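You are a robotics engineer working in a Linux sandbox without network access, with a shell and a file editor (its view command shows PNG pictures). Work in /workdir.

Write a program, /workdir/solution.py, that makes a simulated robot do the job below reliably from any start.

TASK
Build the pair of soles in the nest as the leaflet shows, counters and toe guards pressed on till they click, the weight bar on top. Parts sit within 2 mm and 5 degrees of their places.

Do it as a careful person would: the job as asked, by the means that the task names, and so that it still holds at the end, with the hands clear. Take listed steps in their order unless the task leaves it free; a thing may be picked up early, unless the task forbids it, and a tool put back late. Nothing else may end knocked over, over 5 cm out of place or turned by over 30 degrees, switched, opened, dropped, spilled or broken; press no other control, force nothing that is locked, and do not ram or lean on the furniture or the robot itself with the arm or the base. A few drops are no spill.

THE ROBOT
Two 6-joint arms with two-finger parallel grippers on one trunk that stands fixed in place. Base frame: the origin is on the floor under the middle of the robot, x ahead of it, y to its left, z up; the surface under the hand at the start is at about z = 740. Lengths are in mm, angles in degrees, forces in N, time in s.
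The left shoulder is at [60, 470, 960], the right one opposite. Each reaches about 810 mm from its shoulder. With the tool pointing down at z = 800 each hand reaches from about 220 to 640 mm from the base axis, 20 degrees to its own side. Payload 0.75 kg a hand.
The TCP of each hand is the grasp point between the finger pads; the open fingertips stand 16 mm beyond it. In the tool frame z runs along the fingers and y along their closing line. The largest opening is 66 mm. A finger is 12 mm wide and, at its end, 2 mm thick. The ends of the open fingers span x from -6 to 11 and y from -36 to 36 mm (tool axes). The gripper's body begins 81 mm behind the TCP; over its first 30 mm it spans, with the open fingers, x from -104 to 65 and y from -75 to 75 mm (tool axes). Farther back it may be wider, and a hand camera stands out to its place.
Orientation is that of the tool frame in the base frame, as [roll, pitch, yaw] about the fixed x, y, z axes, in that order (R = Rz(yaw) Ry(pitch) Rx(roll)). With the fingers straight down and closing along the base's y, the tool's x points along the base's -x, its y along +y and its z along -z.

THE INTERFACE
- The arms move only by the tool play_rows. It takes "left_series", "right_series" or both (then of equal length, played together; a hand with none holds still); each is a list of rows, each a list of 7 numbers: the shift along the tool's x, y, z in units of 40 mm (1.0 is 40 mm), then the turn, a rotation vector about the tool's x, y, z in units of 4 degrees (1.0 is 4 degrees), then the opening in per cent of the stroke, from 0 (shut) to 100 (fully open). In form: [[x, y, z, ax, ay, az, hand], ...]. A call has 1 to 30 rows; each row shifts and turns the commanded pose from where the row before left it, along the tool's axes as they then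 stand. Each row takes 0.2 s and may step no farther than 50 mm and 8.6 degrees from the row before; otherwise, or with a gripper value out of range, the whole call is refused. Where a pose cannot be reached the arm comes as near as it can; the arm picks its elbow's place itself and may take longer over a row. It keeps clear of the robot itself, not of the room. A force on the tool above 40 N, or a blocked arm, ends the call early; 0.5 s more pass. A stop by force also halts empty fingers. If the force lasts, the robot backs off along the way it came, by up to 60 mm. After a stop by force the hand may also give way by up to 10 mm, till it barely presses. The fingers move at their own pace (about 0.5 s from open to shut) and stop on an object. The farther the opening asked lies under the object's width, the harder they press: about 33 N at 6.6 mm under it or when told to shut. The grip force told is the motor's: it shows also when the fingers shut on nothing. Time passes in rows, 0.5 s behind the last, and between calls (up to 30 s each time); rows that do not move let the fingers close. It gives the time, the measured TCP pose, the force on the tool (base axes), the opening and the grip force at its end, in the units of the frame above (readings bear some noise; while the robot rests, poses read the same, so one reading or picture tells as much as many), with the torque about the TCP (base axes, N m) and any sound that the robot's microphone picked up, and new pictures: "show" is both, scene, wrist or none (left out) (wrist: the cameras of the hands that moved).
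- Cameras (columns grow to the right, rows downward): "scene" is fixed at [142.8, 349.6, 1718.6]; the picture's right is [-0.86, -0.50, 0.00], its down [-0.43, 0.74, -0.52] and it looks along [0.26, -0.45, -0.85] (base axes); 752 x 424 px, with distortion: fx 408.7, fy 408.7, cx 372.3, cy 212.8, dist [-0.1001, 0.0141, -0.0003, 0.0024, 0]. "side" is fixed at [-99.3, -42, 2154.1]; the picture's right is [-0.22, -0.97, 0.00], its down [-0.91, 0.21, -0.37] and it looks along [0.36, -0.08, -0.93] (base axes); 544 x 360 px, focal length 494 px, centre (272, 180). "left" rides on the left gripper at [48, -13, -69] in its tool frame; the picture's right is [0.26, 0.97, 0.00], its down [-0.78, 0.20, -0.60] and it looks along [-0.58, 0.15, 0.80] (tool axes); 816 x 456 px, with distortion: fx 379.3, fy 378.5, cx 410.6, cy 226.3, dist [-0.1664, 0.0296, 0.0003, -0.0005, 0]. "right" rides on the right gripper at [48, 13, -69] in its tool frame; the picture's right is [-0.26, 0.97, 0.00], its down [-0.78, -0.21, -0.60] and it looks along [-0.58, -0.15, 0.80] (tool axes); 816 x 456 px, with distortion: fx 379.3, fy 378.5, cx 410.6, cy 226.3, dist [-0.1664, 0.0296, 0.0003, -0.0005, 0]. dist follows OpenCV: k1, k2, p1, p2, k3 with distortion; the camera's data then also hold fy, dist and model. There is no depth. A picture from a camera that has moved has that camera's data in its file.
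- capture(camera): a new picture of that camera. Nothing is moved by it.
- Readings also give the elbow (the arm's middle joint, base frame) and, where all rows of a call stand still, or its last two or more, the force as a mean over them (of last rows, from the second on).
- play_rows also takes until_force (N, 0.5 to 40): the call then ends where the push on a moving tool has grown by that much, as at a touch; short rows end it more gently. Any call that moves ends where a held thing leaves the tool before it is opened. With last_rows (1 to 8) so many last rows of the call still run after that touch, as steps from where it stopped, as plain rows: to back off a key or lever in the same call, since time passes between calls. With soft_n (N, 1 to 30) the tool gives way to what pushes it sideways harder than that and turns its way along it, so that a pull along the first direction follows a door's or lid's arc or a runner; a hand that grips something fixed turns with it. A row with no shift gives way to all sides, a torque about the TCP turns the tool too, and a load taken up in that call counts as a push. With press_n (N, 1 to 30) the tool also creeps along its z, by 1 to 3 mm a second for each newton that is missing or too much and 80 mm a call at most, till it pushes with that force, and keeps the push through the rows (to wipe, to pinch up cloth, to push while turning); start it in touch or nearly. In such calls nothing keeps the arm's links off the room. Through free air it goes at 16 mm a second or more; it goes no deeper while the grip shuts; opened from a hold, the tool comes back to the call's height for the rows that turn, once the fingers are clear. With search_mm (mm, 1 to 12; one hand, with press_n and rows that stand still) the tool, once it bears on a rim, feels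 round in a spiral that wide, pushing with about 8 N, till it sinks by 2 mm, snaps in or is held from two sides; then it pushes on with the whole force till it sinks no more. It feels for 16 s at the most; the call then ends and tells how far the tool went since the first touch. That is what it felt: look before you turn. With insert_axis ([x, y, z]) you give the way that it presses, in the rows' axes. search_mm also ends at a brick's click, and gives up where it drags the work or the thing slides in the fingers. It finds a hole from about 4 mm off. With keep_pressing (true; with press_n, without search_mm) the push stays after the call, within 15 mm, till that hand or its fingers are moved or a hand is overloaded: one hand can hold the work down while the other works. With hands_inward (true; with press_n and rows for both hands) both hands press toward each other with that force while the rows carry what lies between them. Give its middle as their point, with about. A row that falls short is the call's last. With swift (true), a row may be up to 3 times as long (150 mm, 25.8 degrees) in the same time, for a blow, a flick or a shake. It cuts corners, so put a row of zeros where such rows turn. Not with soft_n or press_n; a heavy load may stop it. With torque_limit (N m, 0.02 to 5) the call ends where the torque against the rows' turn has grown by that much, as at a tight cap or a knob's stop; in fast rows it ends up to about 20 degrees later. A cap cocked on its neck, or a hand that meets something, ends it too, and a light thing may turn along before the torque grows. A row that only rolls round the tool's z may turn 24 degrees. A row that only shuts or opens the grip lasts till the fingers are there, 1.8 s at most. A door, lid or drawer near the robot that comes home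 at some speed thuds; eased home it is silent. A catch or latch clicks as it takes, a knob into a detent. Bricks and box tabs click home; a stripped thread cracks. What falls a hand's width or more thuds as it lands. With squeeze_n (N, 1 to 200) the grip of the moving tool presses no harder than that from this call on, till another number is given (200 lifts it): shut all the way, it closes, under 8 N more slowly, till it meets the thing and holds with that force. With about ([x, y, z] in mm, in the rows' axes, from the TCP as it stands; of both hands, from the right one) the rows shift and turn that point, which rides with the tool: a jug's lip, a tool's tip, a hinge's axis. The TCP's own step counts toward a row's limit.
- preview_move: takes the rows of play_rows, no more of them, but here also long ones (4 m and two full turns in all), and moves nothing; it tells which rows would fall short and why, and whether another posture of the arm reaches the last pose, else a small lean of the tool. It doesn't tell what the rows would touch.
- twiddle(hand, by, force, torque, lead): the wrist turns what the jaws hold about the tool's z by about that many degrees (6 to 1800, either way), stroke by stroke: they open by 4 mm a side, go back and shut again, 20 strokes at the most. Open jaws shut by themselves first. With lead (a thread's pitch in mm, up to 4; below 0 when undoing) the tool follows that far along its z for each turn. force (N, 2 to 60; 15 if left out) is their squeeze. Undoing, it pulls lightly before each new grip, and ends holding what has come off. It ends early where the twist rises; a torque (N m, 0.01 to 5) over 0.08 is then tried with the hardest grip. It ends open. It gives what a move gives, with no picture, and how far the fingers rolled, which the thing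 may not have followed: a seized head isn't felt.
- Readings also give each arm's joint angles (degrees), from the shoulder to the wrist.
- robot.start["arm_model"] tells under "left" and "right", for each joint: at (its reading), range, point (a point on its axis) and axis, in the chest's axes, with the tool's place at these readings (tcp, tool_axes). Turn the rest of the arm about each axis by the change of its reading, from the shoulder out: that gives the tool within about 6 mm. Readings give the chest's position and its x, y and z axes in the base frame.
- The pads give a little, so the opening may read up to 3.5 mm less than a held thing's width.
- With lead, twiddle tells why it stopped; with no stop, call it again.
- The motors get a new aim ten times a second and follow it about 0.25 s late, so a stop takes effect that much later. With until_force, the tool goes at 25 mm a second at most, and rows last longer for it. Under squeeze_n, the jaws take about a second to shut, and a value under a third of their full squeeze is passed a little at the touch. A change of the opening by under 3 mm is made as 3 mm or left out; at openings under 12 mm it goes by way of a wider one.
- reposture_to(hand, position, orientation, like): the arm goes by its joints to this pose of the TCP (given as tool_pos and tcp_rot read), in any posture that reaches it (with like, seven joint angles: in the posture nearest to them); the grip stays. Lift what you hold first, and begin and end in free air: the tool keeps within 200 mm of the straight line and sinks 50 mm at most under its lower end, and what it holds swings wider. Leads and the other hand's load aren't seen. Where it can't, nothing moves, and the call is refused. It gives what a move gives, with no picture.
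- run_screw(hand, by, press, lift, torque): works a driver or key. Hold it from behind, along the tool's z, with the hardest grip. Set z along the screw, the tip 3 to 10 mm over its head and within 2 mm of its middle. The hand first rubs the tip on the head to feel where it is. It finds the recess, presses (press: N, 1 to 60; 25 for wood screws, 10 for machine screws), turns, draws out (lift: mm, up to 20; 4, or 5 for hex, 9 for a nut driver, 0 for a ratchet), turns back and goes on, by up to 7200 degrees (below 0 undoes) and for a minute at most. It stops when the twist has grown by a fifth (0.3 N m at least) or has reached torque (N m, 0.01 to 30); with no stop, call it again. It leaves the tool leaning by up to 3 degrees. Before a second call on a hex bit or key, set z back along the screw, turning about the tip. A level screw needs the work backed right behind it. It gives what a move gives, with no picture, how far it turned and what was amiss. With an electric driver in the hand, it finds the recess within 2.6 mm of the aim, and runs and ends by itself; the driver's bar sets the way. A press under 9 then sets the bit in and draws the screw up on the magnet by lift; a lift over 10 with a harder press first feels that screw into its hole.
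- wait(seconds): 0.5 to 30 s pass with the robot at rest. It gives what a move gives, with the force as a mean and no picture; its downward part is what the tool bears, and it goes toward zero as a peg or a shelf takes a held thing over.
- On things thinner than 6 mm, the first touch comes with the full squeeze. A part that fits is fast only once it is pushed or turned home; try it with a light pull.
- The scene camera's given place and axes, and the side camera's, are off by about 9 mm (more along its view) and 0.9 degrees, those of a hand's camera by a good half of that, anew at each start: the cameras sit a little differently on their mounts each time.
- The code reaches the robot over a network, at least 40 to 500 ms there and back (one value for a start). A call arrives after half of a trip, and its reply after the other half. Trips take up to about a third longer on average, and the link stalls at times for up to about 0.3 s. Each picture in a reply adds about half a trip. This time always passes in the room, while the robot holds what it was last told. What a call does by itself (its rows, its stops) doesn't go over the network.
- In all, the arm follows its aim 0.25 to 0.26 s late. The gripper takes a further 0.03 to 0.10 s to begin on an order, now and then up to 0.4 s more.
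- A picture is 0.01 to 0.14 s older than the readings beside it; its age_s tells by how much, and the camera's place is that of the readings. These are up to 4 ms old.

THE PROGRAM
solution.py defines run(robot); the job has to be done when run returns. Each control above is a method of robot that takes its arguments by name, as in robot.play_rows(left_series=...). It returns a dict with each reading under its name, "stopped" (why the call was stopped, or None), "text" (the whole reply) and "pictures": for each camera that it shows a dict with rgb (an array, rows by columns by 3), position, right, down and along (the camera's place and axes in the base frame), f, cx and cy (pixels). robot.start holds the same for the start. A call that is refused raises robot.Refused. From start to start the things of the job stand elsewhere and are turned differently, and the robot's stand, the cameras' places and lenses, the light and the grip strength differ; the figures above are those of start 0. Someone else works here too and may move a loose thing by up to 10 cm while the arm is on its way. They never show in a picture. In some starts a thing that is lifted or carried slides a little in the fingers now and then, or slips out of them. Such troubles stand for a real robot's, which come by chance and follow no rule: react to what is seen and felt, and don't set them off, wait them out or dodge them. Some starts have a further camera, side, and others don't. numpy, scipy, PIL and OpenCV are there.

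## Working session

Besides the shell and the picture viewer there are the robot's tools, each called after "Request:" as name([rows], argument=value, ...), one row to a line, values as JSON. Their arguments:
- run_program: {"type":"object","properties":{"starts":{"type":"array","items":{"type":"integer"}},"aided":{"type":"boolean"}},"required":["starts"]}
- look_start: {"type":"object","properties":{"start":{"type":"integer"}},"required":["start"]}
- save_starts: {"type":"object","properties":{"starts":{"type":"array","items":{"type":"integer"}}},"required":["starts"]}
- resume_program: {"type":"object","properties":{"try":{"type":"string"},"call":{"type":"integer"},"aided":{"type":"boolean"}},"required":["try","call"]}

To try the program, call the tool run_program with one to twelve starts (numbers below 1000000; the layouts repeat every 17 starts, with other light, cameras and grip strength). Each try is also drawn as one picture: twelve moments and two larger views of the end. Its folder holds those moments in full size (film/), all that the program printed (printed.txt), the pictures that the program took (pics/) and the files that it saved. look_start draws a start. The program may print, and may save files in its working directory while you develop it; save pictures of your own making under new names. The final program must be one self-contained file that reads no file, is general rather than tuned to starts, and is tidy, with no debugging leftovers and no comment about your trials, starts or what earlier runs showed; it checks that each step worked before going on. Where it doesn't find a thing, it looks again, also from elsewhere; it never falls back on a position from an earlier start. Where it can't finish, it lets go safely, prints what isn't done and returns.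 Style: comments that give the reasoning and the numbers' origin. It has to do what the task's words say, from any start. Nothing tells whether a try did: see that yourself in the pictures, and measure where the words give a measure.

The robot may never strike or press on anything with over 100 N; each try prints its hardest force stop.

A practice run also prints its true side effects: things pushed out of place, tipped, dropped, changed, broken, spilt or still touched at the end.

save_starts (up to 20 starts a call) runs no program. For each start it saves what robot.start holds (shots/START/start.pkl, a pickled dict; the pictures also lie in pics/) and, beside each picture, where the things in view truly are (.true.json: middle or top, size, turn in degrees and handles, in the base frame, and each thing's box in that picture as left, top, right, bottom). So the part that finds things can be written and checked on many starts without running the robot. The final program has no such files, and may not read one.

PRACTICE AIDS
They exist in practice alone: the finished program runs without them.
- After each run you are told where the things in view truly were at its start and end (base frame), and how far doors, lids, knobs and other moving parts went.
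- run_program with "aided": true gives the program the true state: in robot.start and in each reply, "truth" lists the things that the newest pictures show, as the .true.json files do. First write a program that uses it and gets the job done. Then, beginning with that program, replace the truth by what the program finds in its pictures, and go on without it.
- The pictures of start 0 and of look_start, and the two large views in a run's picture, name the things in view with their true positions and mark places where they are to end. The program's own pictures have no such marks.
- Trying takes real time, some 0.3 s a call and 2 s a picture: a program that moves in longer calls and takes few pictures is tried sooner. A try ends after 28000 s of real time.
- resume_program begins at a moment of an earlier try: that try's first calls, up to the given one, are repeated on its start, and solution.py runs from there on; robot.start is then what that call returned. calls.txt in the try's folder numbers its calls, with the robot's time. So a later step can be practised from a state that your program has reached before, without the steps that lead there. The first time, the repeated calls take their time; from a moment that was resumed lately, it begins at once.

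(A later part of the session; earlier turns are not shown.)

```bash
cd /workdir && cat src/i_bench.py src/j_grasp.py
```

```text
# ---------------------------------------------------------------- looking and moving about

# The parts in the leaflet's order, each with the foot that it goes on.
ORDER = [(kind, foot) for kind in ('outsole', 'midsole', 'shank', 'heel cushion', 'side pad',
                                   'ball pad', 'toe guard', 'heel counter', 'insole')
         for foot in SIDES] + [('weight bar', None)]
# Places (x, y, heading, pitch) from which the left camera covers its half of the table.
SURVEY = ((260, 340, -20, -15), (260, 180, -20, -15), (260, 60, -20, -15), (290, -20, -20, 0),
          (400, 40, -25, 5), (400, 100, 0, -15), (470, 220, -40, -15), (470, 340, -15, -15),
          (470, 380, 40, -15), (470, 460, 40, -15), (470, 500, 0, -15), (300, 500, 0, -15))
SURVEY_HEIGHT = 940.0
TRAVEL = POCKET_FLOOR + PIN_HEIGHT + 22  # what is carried stays this high, over the nest's pins
ON_TABLE = spread((20, 20, 0.15), (0.05, 0.05, 20))
ANYHOW = spread((20, 20, 8), (10, 10, 20))


class Bench:
    """The two arms and what is known of the table."""

    def __init__(self, robot):
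        self.arms = {side: Arm(robot, side) for side in SIDES}
        self.map = Map({side: arm.calibration for side, arm in self.arms.items()})
        self.nest, self.leaflet = Thing('nest'), None
        self.parts = [Thing(f'{foot} {kind}' if f'{foot} {kind}' in SHAPES else kind)
                      for kind, foot in ORDER]
        self.built = {}  # (kind, foot): the part that sits there
        self.bare = np.zeros(CELLS.shape[:2], bool)  # where the table itself was seen
        self.working = None  # the arm that is not parked

    def others(self, *things):
        return [other for other in self.map.things if other not in things and not other.holder]

    def missing(self):
        return [part for part in self.parts if part not in self.map.things]

    # ---- moving

    def clear_of_leaflet(self, arm, hand, margin=12):
        points = [BODY, finger_points(arm.opening)[::7]]
        points += [apply(thing.value, thing.shape.outline) for thing in self.map.things
                   if thing.holder is arm]
        return not (self.leaflet and self.leaflet.touches(apply(hand, np.vstack(points)), margin))

    def route(self, arm, goal):
        """Corners of a way up, across and to above the goal, round the leaflet if need be."""
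        start = arm.calibration.hand(arm.aim)
        if norm(goal[:2, 3] - start[:2, 3]) < 8 and norm(to_twist(inverse(start) @ goal)[3:]) < 0.2:
            return [goal]
        load = np.vstack([TIP, *(apply(thing.value, thing.shape.outline)
                                 for thing in self.map.things if thing.holder is arm)])

        def aloft(hand, inward=0, higher=0):
            rise = max(0, TRAVEL - apply(hand, load)[:, 2].min()) + higher
            return shift(*-inward * about_z(arm.bearing(hand))[:2, 0], rise) @ hand

        def ways_across():
            for inward in (0, 50, 100, 150, 200):
                yield [aloft(start, inward), aloft(goal, inward)]
            # A hand that leans far can't keep its lean on every way; then the joints go straight.
            for higher, inward in itertools.product((20, 60, 120), (0, 80)):
                ends = [arm.solve(aloft(hand, inward, higher), 0.0) for hand in (start, goal)]
                if all(end is not None for end in ends):
                    steps = np.linspace(*ends, int(abs(ends[1] - ends[0]).max() / (5 * DEG)) + 2)
                    hands = [arm.calibration.hand(joints) for joints in steps]
                    if min(apply(hand, np.vstack([load, BODY]))[:, 2].min() for hand in hands) > TRAVEL:
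                        yield hands

        for across in ways_across():
            corners = [start, aloft(start), *across, aloft(goal), goal]
            legs = [(a, b) for a, b in zip(corners, corners[1:]) if not np.allclose(a, b)]
            # The way's own ends are given, so they may lie nearer to a limit than the rest.
            poses = [pose for a, b in legs for pose in arm.between(a, b, 25)
                     if min(norm((pose - end)[:2, 3]) for end in (start, goal)) > 1]
            joints = [arm.solve(pose, 1.5 * DEG) for pose in poses]
            if (all(q is not None for q in joints)
                    and all(abs(p - q).max() < 25 * DEG for p, q in zip(joints, joints[1:]))
                    and all(self.clear_of_leaflet(arm, pose, 8) for pose in poses)):
                return [b for _, b in legs]
        raise Setback('no free way there')

    def park(self, arm):
        arm.move(*self.route(arm, hand_pose((330, 520 * SIDES[arm.side], 1000))), grip=STROKE)
        self.working = None

    def go(self, arm, goal, **options):
        """Brings an arm down on a pose, with the other one out of the way."""
        if self.working not in (None, arm):
            self.park(self.working)
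        self.working = arm
        arm.land(*self.route(arm, raised(goal, 20))[:-1], goal, **options)

    def viewpoints(self, arm, point, distance):
        """Hand poses, handiest first, that show the point just over the fingertips."""
        target = arm.mount[:3, 3] * [1, 0, 1] + distance * about_y(-20 * DEG)[:, 2]
        bearing = arm.bearing(shift(*point))
        views = []
        for turn, pitch in itertools.product(range(-135, 136, 15), (-15, 0, 12, 24)):
            hand = hand_pose(point, bearing + turn * DEG, pitch * DEG) @ shift(*-target)
            joints = arm.solve(raised(hand, 20))
            if (joints is not None and arm.solve(hand) is not None and hand[2, 3] > TRAVEL
                    and self.clear_of_leaflet(arm, hand, 20)):
                views.append((norm(joints - arm.joints) + abs(pitch) / 25, len(views), hand))
        return [hand for *_, hand in sorted(views)]

    def views(self, point, distance, count, arms=None, apart=40 * DEG):
        """Up to count (arm, pose) pairs that show a point from different sides."""
        arms = arms or sorted(self.arms.values(), key=lambda arm: norm(
            arm.linkage.shoulder[:2] - point[:2]) - 80 * (arm is self.working))
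        chosen = []
        for arm in arms:
            for hand in self.viewpoints(arm, point, distance):
                if len(chosen) < count and all(
                        abs(wrap(heading_of(hand) - heading_of(h))) > apart for _, h in chosen):
                    chosen.append((arm, hand))
        return chosen

    def pictures_from(self, views):
        pictures = []
        for arm, hand in views:
            self.go(arm, hand, grip=STROKE, show=True)
            pictures.append(Picture(arm, *arm.snapshot()))
        return pictures

    def survey_views(self, arm, turn=0):
        y = SIDES[arm.side]
        hands = [hand_pose((x, out * y, SURVEY_HEIGHT), (heading + turn) * y * DEG, pitch * DEG)
                 for x, out, heading, pitch in SURVEY]
        return [(arm, hand) for hand in hands if arm.solve(raised(hand, 20), 4 * DEG) is not None
                and self.clear_of_leaflet(arm, hand)]

    # ---- finding

    def lay(self, thing, pose):
        """Enters a thing: flat on the table, unless it may lie on something else."""
        under = at_cells(heights(self.others(thing)), footprint(thing, pose))
        if thing is self.nest:
            self.map.put(thing, flat(*pose[:2, 3], POCKET_FLOOR, yaw_of(pose)), ON_TABLE)
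        elif (thing.kind in ('shank', 'insole') or under.max() > TABLE + 1  # these two have rests
              or abs(pose[2, 3] - TABLE) > 9 or tilt_of(pose) > 12 * DEG):
            self.map.put(thing, pose, ANYHOW)
        else:
            self.map.put(thing, flat(*pose[:2, 3], TABLE, yaw_of(pose)), ON_TABLE)

    def find(self, things, pictures, above=0.0):
        """Searches the pictures for those things that are not on the map, and enters them."""
        for picture in pictures if self.leaflet else ():
            self.leaflet.blot_out(picture, self.map.camera(picture))
        for look in ('plate', 'tan', 'white', 'teal', 'steel', 'black', 'blue', 'orange', 'red',
                     'yellow'):  # things that may hide others come first
            missing = [t for t in things if t.shape.look == look and t not in self.map.things]
            views = list(zip(pictures, self.map.cameras(pictures)))
            groups = [(name, group) for name, thing in {t.name: t for t in missing}.items()
                      for group in sightings(views, thing, above, self.others())]
            for name, group in sorted(groups, key=lambda pair: -sum(s.worth for s in pair[1])):
                thing = next((t for t in missing if t.name == name), None)
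                if thing and sum(s.worth for s in group) > 0.45 and self.is_new(thing, group[0]):
                    self.enter(thing, group)
                    missing.remove(thing)
            if groups:
                for _ in range(5):
                    self.map.step(pictures)

    def is_new(self, thing, sighting):
        """Whether a sighting is neither on the leaflet nor a like thing that is already found."""
        picture, edges = next(iter(sighting.edges.items()))
        camera = self.map.camera(picture)
        if self.leaflet and self.leaflet.touches(
                np.linspace(sighting.pose[:3, 3], camera[:3, 3], 60), 5):
            return False
        labels = picture.draw(camera, [
            (other, other.pose) for other in self.map.things if other.shape.look == thing.shape.look])
        taken = cv2.dilate(labels * (labels != FINGER), np.ones((9, 9)))
        return np.mean(at_pixels(taken, edges.pixels) > 0) < 0.45

    def enter(self, thing, group):
        self.lay(thing, group[0].pose)
        for sighting in group:
            # A part that looks the same when turned may have been fitted the other way round.
            turn = yaw_of(sighting.pose) - yaw_of(thing.pose)
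            for picture, edges in sighting.edges.items():
                edges.points = edges.points @ about_z(turn - wrap(turn, period_of(thing.kind))).T
                picture.found[thing] = edges

    def note_bare_table(self, picture):
        camera = self.map.camera(picture)
        points = apply(inverse(camera), lift(CELLS.reshape(-1, 2), TABLE))
        pixels = project(points)
        grey = picture.image[..., 1] / picture.table_grey()
        plain = (norm(chroma_of(picture.image)) < 0.09) & (grey > 0.6) & (picture.fingers == 0)
        self.bare |= (in_view(pixels) & at_pixels(plain, pixels)
                      & (norm(points) < 2 * (camera[2, 3] - TABLE))).reshape(self.bare.shape)

    def survey(self):
        """Calibrates the cameras and arms, and finds the nest, the leaflet and the parts."""
        for arm in self.arms.values():
            self.park(arm)
        pictures = []
        for turn in (0, 25, -25):
            for arm in self.arms.values():
                shots = []
                for _, hand in self.survey_views(arm, turn):
                    self.go(arm, hand, grip=STROKE, show=True)
                    shots.append(arm.snapshot())
                images = [rgb for rgb, _, _ in shots]
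                arm.balance = white_balance(images)
                arm.mount = find_mount(arm.side, arm.opening, images)
                pictures += [Picture(arm, *shot) for shot in shots]
            self.find([self.nest], pictures)
            if self.nest in self.map.things:
                break
        else:
            raise Setback('the nest is nowhere to be seen')
        self.leaflet = Leaflet(pictures, self.map.cameras(pictures), self.nest.pose)
        # More views of the nest, from several sides, tell the joints' errors apart.
        for arm in sorted(self.arms.values(), key=lambda arm: arm is not self.working):
            for view in self.views(self.nest.pose[:3, 3], 270, 3, [arm]):
                pictures += self.pictures_from([view])
                for reach in (36, 24, 16, 10, 6):
                    self.map.match(pictures[-1], reach)
                    self.map.step(pictures)
        self.map.fit(pictures, (5, 3))
        self.find(self.parts, pictures)
        self.map.fit(pictures, (6, 3))
        self.leaflet = Leaflet(pictures, self.map.cameras(pictures), self.nest.pose)
        self.map.commit()
        for picture in pictures:
            self.note_bare_table(picture)

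    def absorb(self, pictures, reach=12, wanted=()):
        """Refines the map with new pictures, and searches them for the wanted things.

        A thing that a picture doesn't bear out may have been nudged; if that doesn't explain it,
        it is left out of that picture.
        """
        for thing in self.map.things:
            self.map.loosen(thing, spread((0.05, 0.05, 0.01), (0, 0, 0.03)))
        doubted = set()
        while True:
            self.map.fit(pictures, (reach, reach * 2 // 3, 5, 3))
            amiss = [(picture, thing) for picture in pictures for thing in self.map.things
                     if thing not in picture.ignored and 0 <= self.borne_out([picture], thing) < 0.35]
            if not amiss:
                break
            self.map.revert(pictures)
            for picture, thing in amiss:
                if thing in doubted or thing is self.nest:
                    picture.ignored.add(thing)
            for thing in {thing for _, thing in amiss} - doubted - {self.nest}:
                self.map.loosen(thing, spread((1.5, 1.5, 0), (0, 0, 1)))
                doubted.add(thing)
        for above in (0, 22):  # on the table, or as high as the soles in the nest
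            if any(thing not in self.map.things for thing in wanted):
                self.find(wanted, pictures, above)
                self.map.fit(pictures, (5, 3))
        self.map.commit()
        for picture in pictures:
            self.note_bare_table(picture)

    def borne_out(self, pictures, thing):
        """The share of a thing's edges that the pictures confirm; -1 if too little of it shows."""
        hits, expected = self.map.support(pictures, thing)
        if expected < 12:
            return -1
        return 0 if all(thing in picture.ignored for picture in pictures) else hits / expected

    def hunt(self, thing, near=None):
        """Looks for a thing where it was last, on the large things, and all over the table."""
        self.map.forget(thing)
        places = [] if near is None else [(near, 200, 3), (near, 320, 4)]
        places += [(base.pose[:3, 3], 230, 2) for base in self.others()
                   if base.shape.radius > 90 and thing.kind == 'shank']
        rounds = [lambda at=at, rest=rest: self.views(np.r_[at[:2], TABLE + 10], *rest)
                  for at, *rest in places]
        rounds += [lambda arm=arm, turn=turn: self.survey_views(arm, turn)
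                   for turn in (20, -20) for arm in self.arms.values()]
        for views in rounds:
            pictures = self.pictures_from(views())
            if pictures:
                self.absorb(pictures, wanted=self.missing())
            note('  hunt', thing.name, len(pictures), thing in self.map.things and thing.pose[:3, 3], picture=pictures[0] if pictures else None)
            if thing in self.map.things:
                return

# ---------------------------------------------------------------- choosing a grasp

WAIST = (-20.0, -3.4)  # where a right sole is narrowest and its sides are parallel
# Per kind: the fingertips' height over its underside, and how far it sinks below its seat's rim.
# A wall is taken high enough for the inner finger to stay clear of the midsole.
HOLD = {'outsole': (4.0, POCKET_DEPTH), 'midsole': (5.0, 6.0), 'shank': (0.5, 4.0),
        'heel cushion': (2.0, 8.0), 'side pad': (2.0, 8.0), 'ball pad': (2.0, 8.0),
        'toe guard': (12.0, 8.0), 'heel counter': (18.0, 8.0), 'insole': (0.7, 26.0),
        'weight bar': (3.0, PIN_HEIGHT - 22)}
PITCHES = (0, 10, -10, 20, -20, 28, -28, 35, -35, 42, -42, 47, 52, 57)  # till the body meets the table
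LEEWAY = 11.0  # the fingers open by this much more than the width of what they take
BAR_WEIGHT, BAR_LEVERAGE = 5.0, 485.0  # farther out than this, the shoulder barely lifts the bar
FACE = np.mgrid[-3.5:8.5:13j, 0:0:1j, -8:16:49j].reshape(3, -1).T  # a finger's inner face


class Grasp:
    """A hand's pose in a thing's frame, the width between the fingers, and a cost."""

    def __init__(self, tips, heading, pitch, top, width, cost, leeway=LEEWAY, rough=False):
        # A leaning finger has one corner lower. The middle of what it touches goes to the point,
        # since a curved wall turns in the pinch until it stands square there.
        face = apply(hand_pose((0, 0, 0), heading, pitch), FACE)
        lowest = face[:, 2].min()
        middle = face[face[:, 2] <= lowest + top - tips[2]].mean(0)
        self.hand = hand_pose(tips - np.r_[middle[:2], lowest], heading, pitch)
        self.tips, self.width, self.opening = tips[2], width, min(width + leeway, STROKE)
        self.rough = rough  # the thing may turn in the fingers, so this only serves to fetch it
        self.cost = cost + (pitch / (20 * DEG)) ** 2 + 0.5 * (pitch < 0)


def grasps(thing):
    """All ways to take a thing, with the closing line level."""
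    kind, z, top = thing.kind, HOLD[thing.kind][0], thing.shape.height
    a, b = thing.shape.outline[:, :2].max(0)
    if kind in WALLS:  # pinched, best at the middle, where it is pressed on most evenly
        along = np.linspace(0.1, 0.9, 13)
        inner, outer = (wall_point(kind, thing.foot, along, across, lambda h: h) for across in (0, 1))
        lines = [((*(p + q)[:2] / 2, np.clip(p[2] - 10, HOLD['toe guard'][0] - 1, z)),
                  np.arctan2(*(q - p)[1::-1]) + np.pi / 2, p[2], 3.4, 70 * (t - 0.5) ** 2)
                 for p, q, t in zip(inner, outer, along)]
        lines += [((x, y, top - 7), heading, top, width, cost + 3, LEEWAY, True)  # at the edge of reach
                  for (x, y, _), heading, top, width, cost in lines if top > 26]
    elif thing.foot:
        width = {'outsole': 51.0, 'midsole': 41.8, 'insole': 40.3}[kind]
        lines = [((WAIST[0], -SIDES[thing.foot] * WAIST[1], z), 0, top, width, 0)]
    elif kind == 'weight bar':
        lines = [((0, 0, z), np.pi / 2, top, 2 * a, 0)]
    elif period_of(kind) < 1:
        lines = [((0, 0, z), heading * DEG, top, 2 * a, 0) for heading in range(0, 180, 20)]
    else:  # across, or else end to end
        lines = [((0, 0, z), 0, top, 2 * b, 0), ((0, 0, z), np.pi / 2, top, 2 * a, 4)]
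    if kind in ('shank', 'ball pad'):
        lines += [((0, 0, z), turn * DEG, top, 2 * b, 12 + abs(turn) / 5, LEEWAY + abs(turn) / 3, True)
                  for turn in (-35, -18, 18, 35)]
    if kind == 'shank':  # it may lie in a tight place
        lines += [((x, 0, z), 0, top, 2 * b, 2 + abs(x) / 8 + (LEEWAY - leeway) / 2, leeway)
                  for x in (-18, -9, 0, 9, 18) for leeway in (LEEWAY, 6)]
    if thing.pose[2, 3] > TABLE + 3 and kind not in WALLS:  # it may be half sunk into something
        lines += [((x, y, z + rise), heading, top, width, cost + 2 * rise, *rest)
                  for (x, y, _), heading, _, width, cost, *rest in lines
                  for rise in (1.5, 3, 4.5) if z + rise <= top - 1.5]
    return [Grasp(tips, heading + flip, pitch * DEG, *rest)
            for tips, heading, *rest in lines for flip in (0, np.pi) for pitch in PITCHES]


def turns_of(kind):
    """The turns that leave a thing as it was."""
    step = max(period_of(kind), 30 * DEG)
    return [flat(0, 0, 0, yaw) for yaw in np.arange(0, 2 * np.pi - 0.01, step)]


class Planner:
    """Weighs grasps for one thing against the arms' reach and whatever stands around."""

    def __init__(self, bench, thing):
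        self.bench, self.thing, self.grasps = bench, thing, grasps(thing)
        self.heights = heights(bench.others(thing))
        self.near, self.far = grown(self.heights, 2), grown(self.heights, 8)
        known = grown(heights(bench.others()), 4) > TABLE
        self.unknown = grown((~bench.bare & ~known).astype('u1'), 3)

    def strain(self, arm, hand):
        """The cost of a pose to an arm: infinite out of reach, high near a limit."""
        joints = arm.solve(hand, 2.1 * DEG)
        if joints is None or arm.solve(raised(hand, TRAVEL + 40 - hand[2, 3]), 2.1 * DEG) is None:
            return np.inf
        spare = np.minimum(joints - arm.linkage.low, arm.linkage.high - joints).min()
        return (max(0, 1 - spare / (20 * DEG)) * 4 + 5 * (arm.solve(hand, 4 * DEG) is None)
                + max(0, 1 - (joints[2] - arm.linkage.crank) / (60 * DEG)) * 5
                + max(0, arm.leverage(hand) - BAR_LEVERAGE) / 30 * (self.thing.kind == 'weight bar'))

    def crowding(self, arm, hand, opening):
        """The cost of what stands near the hand: infinite if it would be touched."""
        fingers, body = apply(hand, finger_points(opening)), apply(hand, BODY)
        level = np.maximum(fingers[:, 2], fingers[:, 2].min() + 2)
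        if ((at_cells(self.heights, fingers) > level).any()
                or (at_cells(self.far, body) > body[:, 2] - 8).any()
                or self.bench.leaflet.touches(np.vstack([body, fingers]), 6)):
            return np.inf
        low = fingers[fingers[:, 2] < TABLE + 14]
        return (5 * (at_cells(self.near, fingers) > level).any()
                + 1.5 * (at_cells(self.far, fingers) > level + 2).any()
                + 3 * at_cells(self.unknown, low).sum() / max(len(low), 1)
                + 3 * at_cells(self.unknown, body[body[:, 2] < TABLE + 30]).any()
                + 2 * self.bench.leaflet.touches(body, 25))

    def best(self, start, goals, exact=True):
        """The cheapest (cost, arm, grasp, goal) that takes the thing from start to one of goals."""
        options = []
        for arm, grasp in itertools.product(self.bench.arms.values(), self.grasps):
            first = np.inf if exact and grasp.rough else grasp.cost + self.strain(arm, start @ grasp.hand)
            # A grasp that has not led to the goal before makes way for one that is nearly as good.
            first += 2 * sum(arm is other and abs(grasp.hand - tried.hand)[:3, :3].max() < 0.2
                             for other, tried in self.thing.tried)
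            for k, goal in enumerate(goals if first < np.inf else ()):
                turn = abs(wrap(yaw_of(goal) - yaw_of(start)))
                cost = first + 2 * self.strain(arm, goal @ grasp.hand) + 0.2 * turn
                if cost < np.inf:
                    options.append((cost, arm, grasp, k))
        best = (np.inf, None, None, None)
        for cost, arm, grasp, k in sorted(options, key=lambda option: option[0]):
            if cost >= best[0]:
                break
            cost += self.crowding(arm, start @ grasp.hand, grasp.opening)
            if cost < best[0]:
                cost += self.crowding(arm, goals[k] @ grasp.hand, grasp.opening)
            if cost < best[0]:
                best = (cost, arm, grasp, k)
        return best

    def free_spots(self):
        """Poses on the bare table where the thing has room, with the fingers, in the arms' middle."""
        taken = grown(((self.heights > TABLE) | (self.unknown > 0)).astype('u1'), 12)
        spots = []
        for x, y, yaw in itertools.product(range(240, 560, 20), range(-400, 401, 20),
                                           np.arange(0, period_of(self.thing.kind), np.pi / 4)):
            pose = flat(x, y, TABLE, yaw)
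            if not at_cells(taken, footprint(self.thing, pose)).any():
                spots.append(pose)
        return spots

    def by_way_of_table(self, start, goals=()):
        """The cheapest way to a spot from which the goals are in reach: (cost, arm, grasp, spot)."""
        best = (np.inf, None, None, None)
        if self.best(start, [start], exact=False)[0] == np.inf:
            return best
        shoulders = np.array([arm.linkage.shoulder[:2] for arm in self.bench.arms.values()])
        if not goals:
            shoulders = shoulders[None, norm(shoulders - start[:2, 3]).argmin()]
        spots = sorted(self.free_spots(), key=lambda pose: max(
            norm(shoulders - pose[:2, 3]).max(), 400) + 0.2 * norm(start[:2, 3] - pose[:2, 3]))
        for tried, spot in enumerate(spots[:120]):
            if tried >= 16 and best[0] < np.inf:
                break
            cost, arm, grasp, _ = self.best(start, [spot], exact=False)
            if cost < best[0] and goals:
                cost += self.best(spot, goals)[0]
            if cost < best[0]:
                best = (cost, arm, grasp, spot)
        return best

    def slid_nearer(self):
        """The hand's pose after the shortest slide over bare table that lets it lift the held bar."""
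        arm, outline = self.thing.holder, apply(self.thing.pose, self.thing.shape.outline)
        options = [(max(arm.leverage(arm.hand), BAR_LEVERAGE), arm.hand)]
        for angle in np.arange(0, 360, 10) * DEG:
            for way in range(10, 201, 10):
                move = shift(*way * about_z(angle)[:, 0])
                hand, swept = move @ arm.hand, apply(move, outline)
                if ((at_cells(self.far, swept) > TABLE).any() or at_cells(self.unknown, swept).mean() > 0.1
                        or arm.solve(hand, 2 * DEG) is None or not self.bench.clear_of_leaflet(arm, hand, 6)):
                    break
                options.append((max(arm.leverage(hand), BAR_LEVERAGE) + way / 100, hand))
        return min(options, key=lambda option: option[0])[1]

    def spot_for_held(self):
        """A near and easy spot where the hand can set down what it holds."""
        arm, grasp, best = self.thing.holder, self.thing.grasp, (np.inf, None)
        costs = [(norm((spot - self.thing.pose)[:2, 3]) / 50 + self.strain(arm, spot @ grasp.hand), spot)
                 for spot in self.free_spots()]
        for cost, spot in sorted(costs, key=lambda pair: pair[0]):
            if cost < best[0]:
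                cost += self.crowding(arm, spot @ grasp.hand, grasp.opening)
                best = (cost, spot) if cost < best[0] else best
        if best[1] is None:
            raise Setback('there is no room to set it down')
        return best[1]
```

```bash
cd /workdir && cat src/g_find.py src/h_room.py src/e_map.py
```

```text
# ---------------------------------------------------------------- finding things

def relief(cue, valid, soft, blur=2.5):
    """From -1 to 1, how the cue stands out from its near surroundings."""
    around = cv2.GaussianBlur(cue * valid, (0, 0), blur) / (cv2.GaussianBlur(valid, (0, 0), blur) + 1e-6)
    return np.tanh((cue - around) / soft) * valid


def shank_coloured(rgb, picture):
    """A shank is 0.4 times as bright as the table, and more where it glints; cloth is far darker."""
    grey = rgb[..., 1] / picture.table_grey()
    return (grey > 0.2) & (grey < 0.72) & (norm(chroma_of(rgb)) < 0.17)


def from_above(image, picture, camera, cells, level):
    """An image's values at these cells of a level, and where the picture shows them well."""
    points = apply(inverse(camera), lift(cells.reshape(-1, 2), level)).reshape(len(cells), -1, 3)
    pixels = project(points).astype('f4')
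    valid = (in_view(pixels) & (at_pixels(picture.blind, pixels) == 0)
             & (norm(points) < 2.1 * (camera[2, 3] - level)))
    return cv2.remap(image, pixels[..., 0], pixels[..., 1], cv2.INTER_LINEAR), valid.astype('f4')


def outline_peaks(cue, cells, thing, contours, level, count, fitting=None):
    """(score, pose) where a thing's outline correlates best with a cue seen from above."""
    step = cells[0, 1, 0] - cells[0, 0, 0]
    half = int(thing.shape.radius / step) + 7
    best, best_yaw = np.zeros_like(cue), np.zeros_like(cue)
    for yaw in np.arange(0, period_of(thing.kind), 2 * step / thing.shape.radius):
        mask = np.zeros((8 * half + 4,) * 2, 'u1')
        polygons = [np.rint((c @ about_z(-yaw)[:2, :2] / step + half) * 4 + 1.5).astype('i4')
                    for c in contours]
        if thing.shape.look == 'steel':
            cv2.polylines(mask, polygons, True, 255, 7)
        else:
            cv2.fillPoly(mask, polygons, 255)
        mask = cv2.resize(mask, None, fx=0.25, fy=0.25, interpolation=cv2.INTER_AREA).astype('f4')
        template = mask - cv2.GaussianBlur(mask, (0, 0), 2.5)
        score = cv2.filter2D(cue, -1, template / abs(template).sum(), borderType=cv2.BORDER_CONSTANT)
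        if fitting is not None:
            score *= cv2.filter2D(fitting, -1, mask / mask.sum()) > 0.6
        best_yaw[score > best] = yaw
        best = np.maximum(best, score)
    peaks = np.argwhere((best == cv2.dilate(best, np.ones((7, 7)))) & (best > 0.1))
    return [(best[peak], flat(*cells[peak], level, best_yaw[peak]))
            for peak in sorted(map(tuple, peaks), key=lambda peak: -best[peak])[:count]]


def candidates(picture, camera, thing, level):
    """Poses on a level at which one picture may show the thing."""
    shape, look = thing.shape, thing.shape.look
    step = np.clip(shape.radius / 20, 1.2, 3)
    z, contours, _ = shape.slices[len(shape.slices) // 3] if look == 'blue' else next(
        cut for cut in shape.slices if cut[2])
    cells = np.mgrid[:720:step, :720:step].transpose(2, 1, 0) + camera[:2, 3] + 200 * camera[:2, 2] - 360
    rgb, valid = from_above(picture.image, picture, camera, cells, level + z)
    grey, wanted = np.log(rgb.mean(2) + 10), valid > 0
    if look in CHROMA:
        alike = likeness(rgb, look).astype('f4')
        cue, wanted = relief(alike, valid, 0.15), valid * alike > 0.6
    elif look == 'steel':  # it mirrors the light or the dark, so only its edges are sure
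        cue = relief(np.minimum(np.hypot(*np.gradient(grey)), 0.06), cv2.erode(valid, None), 0.02)
    else:
        cue = relief((grey if look == 'white' else -grey) - 0.6 * norm(chroma_of(rgb)), valid, 0.08)
    if wanted.sum() < 30:
        return []
    near = tuple(slice(max(0, k.min() - 20), k.max() + 20) for k in wanted.nonzero())
    return [pose for score, pose in outline_peaks(cue[near], cells[near], thing, contours, level, 5)
            if score > 0.15]


def shank_candidates(views, thing, levels, known):
    """Poses at which the pictures, laid over each other on one of the levels, may show a shank.

    On the nest's plate only its sides stand out, and too faintly for any one picture.
    """
    cells = np.mgrid[-760:760:1.4, 180:780:1.4][::-1].transpose(1, 2, 0)  # the arms' reach
    sums = np.zeros((len(levels), *cells.shape[:2], 3), 'f4')
    for picture, camera in views:
        # The outlines of known things and of black cloth would drown a faint shank.
        labels = picture.draw(camera, [(other, other.pose) for other in known])
        black = (picture.image[..., 1] < 0.2 * picture.table_grey()).astype('u1')
        labels[cv2.morphologyEx(black, cv2.MORPH_OPEN, np.ones((9, 9))) > 0] = 1
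        valid = (cv2.morphologyEx(labels, cv2.MORPH_GRADIENT, np.ones((5, 5))) == 0).astype('f4')
        dark = -np.log(picture.image.mean(2) + 10) - 0.6 * norm(chroma_of(picture.image))
        for label in np.unique(labels):
            dark[labels == label] -= np.median(dark[labels == label])
        layers = np.dstack([relief(dark, valid, 0.08, 4), valid,
                            valid * shank_coloured(picture.image, picture)])
        near = tuple(slice(k.min(), k.max()) for k in (norm(cells - camera[:2, 3]) < 450).nonzero())
        for total, level in zip(sums, levels):
            values, shown = from_above(layers, picture, camera, cells[near], level)
            weight = (250 / norm(cells[near] - camera[:2, 3]).clip(250)) ** 2
            total[near] += values * (shown * weight)[..., None]
    return [pose for (cue, weight, fitting), level in zip(np.moveaxis(sums, 3, 1), levels)
            for _, pose in outline_peaks(cue / (weight + 0.3), cells, thing, thing.shape.slices[0][1],
                                         level, 60, (fitting + 0.01) / (weight + 0.01))]


class Sighting:
    """A thing fitted from a first guess to (picture, camera) pairs, among the things already known."""

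    def __init__(self, views, thing, guess, deviation, known):
        self.pose, self.edges, self.hits, self.worth = guess, {}, 0, 0.0
        near = [(other, other.pose) for other in known if other is not thing and norm(
            other.pose[:2, 3] - guess[:2, 3]) < other.shape.radius + thing.shape.radius + 20]
        prior, size = np.diag((deviation * thing.freedom) ** -2), len(thing.shape.edge)
        for share in (1, 0.8, 0.6, 0.4, 0, 0):
            scene = [(thing, self.pose)] + near
            labels = [picture.draw(camera, scene) for picture, camera in views]
            for (picture, camera), drawn in zip(views, labels):
                reach = share * min(16, thing.shape.radius * 160 / norm((camera - guess)[:3, 3]))
                self.edges[picture] = picture.edges(camera, scene, drawn, 0, max(3, round(reach)))
            if sum(len(edges.points) for edges in self.edges.values()) < 0.2 * size * len(views):
                return
            for _ in range(2):
                weight, pull = map(sum, zip(*(self.edges[picture].evidence(inverse(camera) @ self.pose)
                                              for picture, camera in views)))
                pull = pull + prior @ to_twist(inverse(guess) @ self.pose)
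                self.pose = self.pose @ from_twist(-np.linalg.solve(weight + prior, pull))
        self.hits = sum(self.edges[picture].hits(inverse(camera) @ self.pose) for picture, camera in views)
        expected = sum(edges.expected for edges in self.edges.values())
        share = self.hits / max(expected, 0.6 * size * len(views))
        self.worth = share ** 4
        if thing.kind == 'shank':  # any two parallel edges make up two thirds of its outline
            self.worth = (len(views) - 0.5) * np.clip((share - 0.67) / 0.23, 0, 1)
            # It lies on nothing steeper or higher than this.
            self.worth *= tilt_of(self.pose) < 30 * DEG and TABLE - 5 < self.pose[2, 3] < TABLE + 40
        if thing.kind in RECESS:
            self.worth *= np.median([self.face_fits(thing, picture, drawn == 3)
                                     for (picture, _), drawn in zip(views, labels)])

    @staticmethod
    def face_fits(thing, picture, top):
        """Nuts and prints can have a small part's outline, but not its even face."""
        face = picture.image[cv2.erode(top.astype('u1'), None) > 0]
        if not len(face) or (thing.kind == 'shank' and not shank_coloured(np.median(face, 0), picture)):
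            return 0.0
        dark, bright = np.percentile(face.max(1), [15, 85])
        return np.clip((0.3 - np.log((bright + 10) / (dark + 10))) / 0.12, 0, 1)


def views_of(point, views, count=6):
    """The nearest of the views that show a point."""
    shown = []
    for picture, camera in views:
        seen = apply(inverse(camera), point)
        if in_view(project(seen), 20) and not at_pixels(picture.blind, project(seen)) and norm(seen) < 450:
            shown.append((norm(seen), (picture, camera)))
    return [view for _, view in sorted(shown, key=lambda pair: pair[0])[:count]]


def sightings(views, thing, above, known):
    """Groups of sightings that agree on a place, each with its best one first."""
    if thing.kind == 'shank':  # it may lie on or against anything
        guesses = shank_candidates(views, thing, TABLE + above + np.array([1, 6, 11.5]), known)
        found = [Sighting(shown, thing, guess, spread((3, 3, 4), 15), known)
                 for guess in guesses if (shown := views_of(guess[:3, 3], views))]
    else:
        level = TABLE + above + {'nest': 8, 'insole': 10}.get(thing.kind, 0)
        # The nest comes before the arms' errors, of up to 6 degrees, are known.
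        deviation = spread(8, 4) if thing.kind == 'nest' else spread(
            (5, 5, 3 + above / 3), (1.5 + above / 3,) * 2 + (10,))
        found = [Sighting([view], thing, guess, deviation, known)
                 for view in views for guess in candidates(*view, thing, level)]
    groups, period = [], period_of(thing.kind)
    for sighting in sorted(found, key=lambda s: -s.worth):
        if sighting.worth < 0.04:
            break
        group = next((g for g in groups if norm(g[0].pose[:2, 3] - sighting.pose[:2, 3])
                      < 12 + thing.shape.radius / 5), None)
        if group is None:
            groups.append([sighting])
        elif (abs(wrap(yaw_of(group[0].pose) - yaw_of(sighting.pose), period)) < 0.3
              and not any(other.edges.keys() & sighting.edges.keys() for other in group)):
            group.append(sighting)
    return groups

# ---------------------------------------------------------------- free space

CELL = 2.0
CELLS = np.mgrid[100:900:CELL, -800:800:CELL].transpose(1, 2, 0)


def at_cells(grid, points):
    index = np.rint((points[..., :2] - CELLS[0, 0]) / CELL).astype(int)
    index = np.clip(index, 0, np.subtract(grid.shape, 1))
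    return grid[index[..., 0], index[..., 1]]


def heights(things):
    """The height of these things over each cell of the table."""
    grid = np.full(CELLS.shape[:2], TABLE, 'f4')
    cuts = []
    for thing in things:
        for z, contours, _ in [(0, [thing.shape.outline[:, :2]], False), *thing.shape.slices]:
            contours = [apply(thing.pose, lift(c, z)) for c in contours]
            cuts.append((contours[0][:, 2].mean(), contours))
    for z, contours in sorted(cuts, key=lambda cut: cut[0]):
        polygons = [np.rint((c[:, 1::-1] - CELLS[0, 0, ::-1]) / CELL * 8).astype('i4')
                    for c in contours]
        cv2.fillPoly(grid, polygons, float(z), shift=3)
    return grid


def grown(grid, margin):
    size = 2 * round(margin / CELL) + 1
    return cv2.dilate(grid, cv2.getStructuringElement(cv2.MORPH_ELLIPSE, (size, size)))


def finger_points(opening):
    corners = finger_corners(opening, [0, 3, 6, 10, 15, 20, 27, 35, 45, 60, 80])
    corners[..., 0] -= 2.3 * (corners[..., 0] < 0)  # the pads reach past the visible far edge
    return np.vstack([(corners + share * (np.roll(corners, 1, 1) - corners)).reshape(-1, 3)
                      for share in (0, 0.33, 0.67)])


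def footprint(thing, pose):
    """Points all over the underside of a thing at a pose."""
    outline = thing.shape.outline
    shares = [1] if thing.kind in WALLS else np.linspace(0.05, 1, 8)
    return apply(pose, np.vstack([outline * share for share in shares]))


def gap(points, others):
    """The distance of each point from the nearest other one, seen from above."""
    return cKDTree(others[:, :2]).query(points[:, :2])[0]


class Leaflet:
    """The board behind the nest: A3 in a frame, leaning back by 31 degrees from its lower edge."""

    HALF, HEIGHT, LEAN = 215.0, 262.0, 0.6

    def __init__(self, pictures, cameras, nest_pose):
        # Its paper is warmer in colour than the table; the edges are where that contrast is best.
        warmth = [np.clip(chroma_of(picture.image) @ [1, -1], 0, 0.2) for picture in pictures]

        def contrast(pose, points, inward):
            total = 0
            for picture, camera, image in zip(pictures, cameras, warmth):
                pair = project(apply(inverse(camera) @ pose, [points + inward, points - inward]))
                seen = (in_view(pair) & (at_pixels(picture.fingers, pair) == 0)).all(0)
                total += [1, -1] @ at_pixels(image, pair) @ seen
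            return total

        foot = np.linspace((0, -150, 0), (0, 150, 0), 30)
        ahead = nest_pose @ shift(z=TABLE - POCKET_FLOOR)
        self.pose = max((ahead @ flat(x, 0, 0, yaw * DEG) for x in range(180, 380, 3)
                         for yaw in range(-12, 13, 2)), key=lambda p: contrast(p, foot, [6, 0, 0]))
        side = np.outer(np.linspace(5, 150, 20), [self.LEAN, 0, 1])
        out = np.repeat([(0, 1, 0), (0, -1, 0)], 20, 0)
        self.pose = max((self.pose @ shift(y=y) for y in range(-120, 121, 3)), key=lambda p: contrast(
            p, np.vstack([side, side]) + self.HALF * out, -5 * out))

    def blot_out(self, picture, camera):
        """Keeps the search off the printed parts, which begin 20 mm up the board."""
        corners = [(self.LEAN * z, self.HALF * y, z) for y, z in (
            (1, 20), (-1, 20), (-1, self.HEIGHT), (1, self.HEIGHT), (1, 20))]
        border = np.vstack([np.linspace(a, b, 20) for a, b in zip(corners, corners[1:])])
        border = apply(inverse(camera) @ self.pose, border)
        if border[:, 2].max() > 50:
            cv2.fillPoly(picture.blind, [project(border[border[:, 2] > 50]).astype('i4')], 255)

    def touches(self, points, margin):
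        x, y, z = apply(inverse(self.pose), points).T
        return bool(((abs(y) < self.HALF + margin) & (z < self.HEIGHT + margin)
                     & (x > self.LEAN * z - margin) & (x < self.LEAN * self.HEIGHT + 40)).any())

# ---------------------------------------------------------------- the map

class Thing:
    """A thing and its estimated pose: value is in the room, or in the hand while it is held."""

    def __init__(self, name, pose=np.eye(4)):
        self.name, self.shape = name, SHAPES[name]
        self.kind = name.removeprefix('left ').removeprefix('right ')
        self.foot = name.split()[0] if name != self.kind else None
        self.value = self.prior = pose
        self.holder = self.grasp = None  # the arm that holds it, and how
        self.tried = []  # the (arm, grasp) pairs used on it so far

    @property
    def freedom(self):
        """Scales the deviations of its pose: a round thing's yaw can't be seen, and is held still."""
        return np.r_[np.ones(5), 1 if period_of(self.kind) > 1 else 0.01]

    @property
    def pose(self):
        return self.holder.hand @ self.value if self.holder else self.value

    def offset(self):
        return to_twist(inverse(self.prior) @ self.value)

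    def correct(self, step):
        self.value = self.value @ from_twist(step)


class Map:
    """Both arms' calibrations and all things' poses, estimated together from picture edges.

    It is a Kalman filter whose update is iterated: fit() moves the values to suit some pictures
    and the priors, commit() makes the result the new priors.
    """

    WOBBLE = spread(0.3, 0.08)  # what the calibration leaves unexplained in a single picture

    def __init__(self, calibrations):
        self.calibrations, self.things, self.slots = calibrations, [], {}
        self.covariance = self.posterior = np.zeros((0, 0))
        for calibration in calibrations.values():
            self.reset(calibration, Calibration.SPREAD)

    def reset(self, node, deviation):
        """Forgets what is known of a node but its value, which is now known to this deviation."""
        if node not in self.slots:
            self.slots[node] = len(self.covariance) + np.arange(len(deviation))
            self.covariance = np.pad(self.covariance, (0, len(deviation)))
        slot = self.slots[node]
        self.covariance[slot] = self.covariance[:, slot] = 0
        self.covariance[slot, slot] = deviation ** 2
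        node.prior = node.value

    def loosen(self, thing, deviation):
        self.covariance[self.slots[thing], self.slots[thing]] += (deviation * thing.freedom) ** 2

    def put(self, thing, value, deviation, holder=None):
        if thing not in self.things:
            self.things.append(thing)
        thing.value, thing.holder, thing.shape = value, holder, SHAPES[thing.name]
        self.reset(thing, deviation * thing.freedom)

    def forget(self, thing):
        thing.value, thing.holder, thing.shape = thing.pose, None, SHAPES[thing.name]
        if thing in self.things:
            self.things.remove(thing)
        self.reset(thing, spread(1, 1))

    def hand(self, picture):
        return self.calibrations[picture.side].hand(picture.joints) @ from_twist(picture.wobble)

    def camera(self, picture):
        return self.hand(picture) @ picture.mount

    def cameras(self, pictures):
        return [self.camera(picture) for picture in pictures]

    def seen(self, picture, thing):
        """The thing's pose in the camera's frame."""
        if thing.holder and thing.holder.side == picture.side:
            return inverse(picture.mount) @ thing.value
        return inverse(self.camera(picture)) @ thing.pose

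    def match(self, picture, reach, only=None):
        """Pairs things with edges. reach is in pixels, one number or a function of the thing."""
        camera = self.camera(picture)
        scene = [(thing, camera @ self.seen(picture, thing)) for thing in self.things]
        labels = picture.draw(camera, scene)
        for number, (thing, _) in enumerate(scene):
            if (only is None or thing in only) and thing not in picture.ignored:
                pixels = reach(thing) if callable(reach) else reach
                picture.found[thing] = picture.edges(camera, scene, labels, number, pixels)

    def step(self, pictures):
        """One Gauss-Newton step on all values and on each picture's wobble."""
        size = len(self.covariance)
        matrix = np.zeros((size + 6 * len(pictures),) * 2)
        matrix[:size, :size] = np.linalg.inv(self.covariance)
        offsets = np.concatenate([node.offset() for node in self.slots])
        vector = np.r_[matrix[:size, :size] @ offsets,
                       np.concatenate([p.wobble / self.WOBBLE ** 2 for p in pictures])]
        for k, picture in enumerate(pictures):
            calibration, own = self.calibrations[picture.side], size + 6 * k + np.arange(6)
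            matrix[own, own] += self.WOBBLE ** -2
            of_hand = np.c_[calibration.slopes(picture.joints), np.eye(6)]
            for thing, edges in picture.found.items():
                if len(edges.points) < 6 or thing in picture.ignored:
                    continue
                seen, slopes, slot = self.seen(picture, thing), np.eye(6), self.slots[thing]
                if not thing.holder:
                    slopes = np.c_[slopes, -adjoint(inverse(picture.mount @ seen)) @ of_hand]
                    slot = np.r_[slot, self.slots[calibration], own]
                weight, pull = edges.evidence(seen)
                matrix[np.ix_(slot, slot)] += slopes.T @ weight @ slopes
                vector[slot] += slopes.T @ pull
        posterior = np.linalg.inv(matrix)
        step = -posterior @ vector
        self.posterior = (posterior + posterior.T)[:size, :size] / 2
        for node, slot in self.slots.items():
            node.correct(step[slot])
        for picture, change in zip(pictures, step[size:].reshape(-1, 6)):
            picture.wobble = picture.wobble + change

    def fit(self, pictures, reaches, only=None):
        for reach in reaches:
            for picture in pictures:
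                self.match(picture, reach, only)
            self.step(pictures)
            self.step(pictures)

    def commit(self):
        self.covariance = self.posterior.copy()
        for node in self.slots:
            node.prior = node.value

    def settle(self, thing, level):
        """Takes it as known that a thing lies flat on a level, which corrects the rest as well."""
        slot, pose = self.slots[thing][2:5], thing.pose
        off = to_twist(inverse(flat(*pose[:2, 3], level, yaw_of(pose))) @ pose)[2:5]
        gain = self.covariance[:, slot] @ np.linalg.inv(
            self.covariance[np.ix_(slot, slot)] + np.diag(spread(0.15, 0.05)[2:5] ** 2))
        for node, own in self.slots.items():
            node.correct(-gain[own] @ off)
        self.posterior = self.covariance - gain @ self.covariance[slot]
        self.commit()

    def revert(self, pictures):
        for picture in pictures:
            picture.wobble = np.zeros(6)
        for node in self.slots:
            node.value = node.prior

    def support(self, pictures, thing):
        """How many of the thing's edge points the pictures confirm, and how many they should."""
        pairs = [(p.found[thing], self.seen(p, thing)) for p in pictures if thing in p.found]
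        return sum(e.hits(seen) for e, seen in pairs), sum(e.expected for e, _ in pairs)
```

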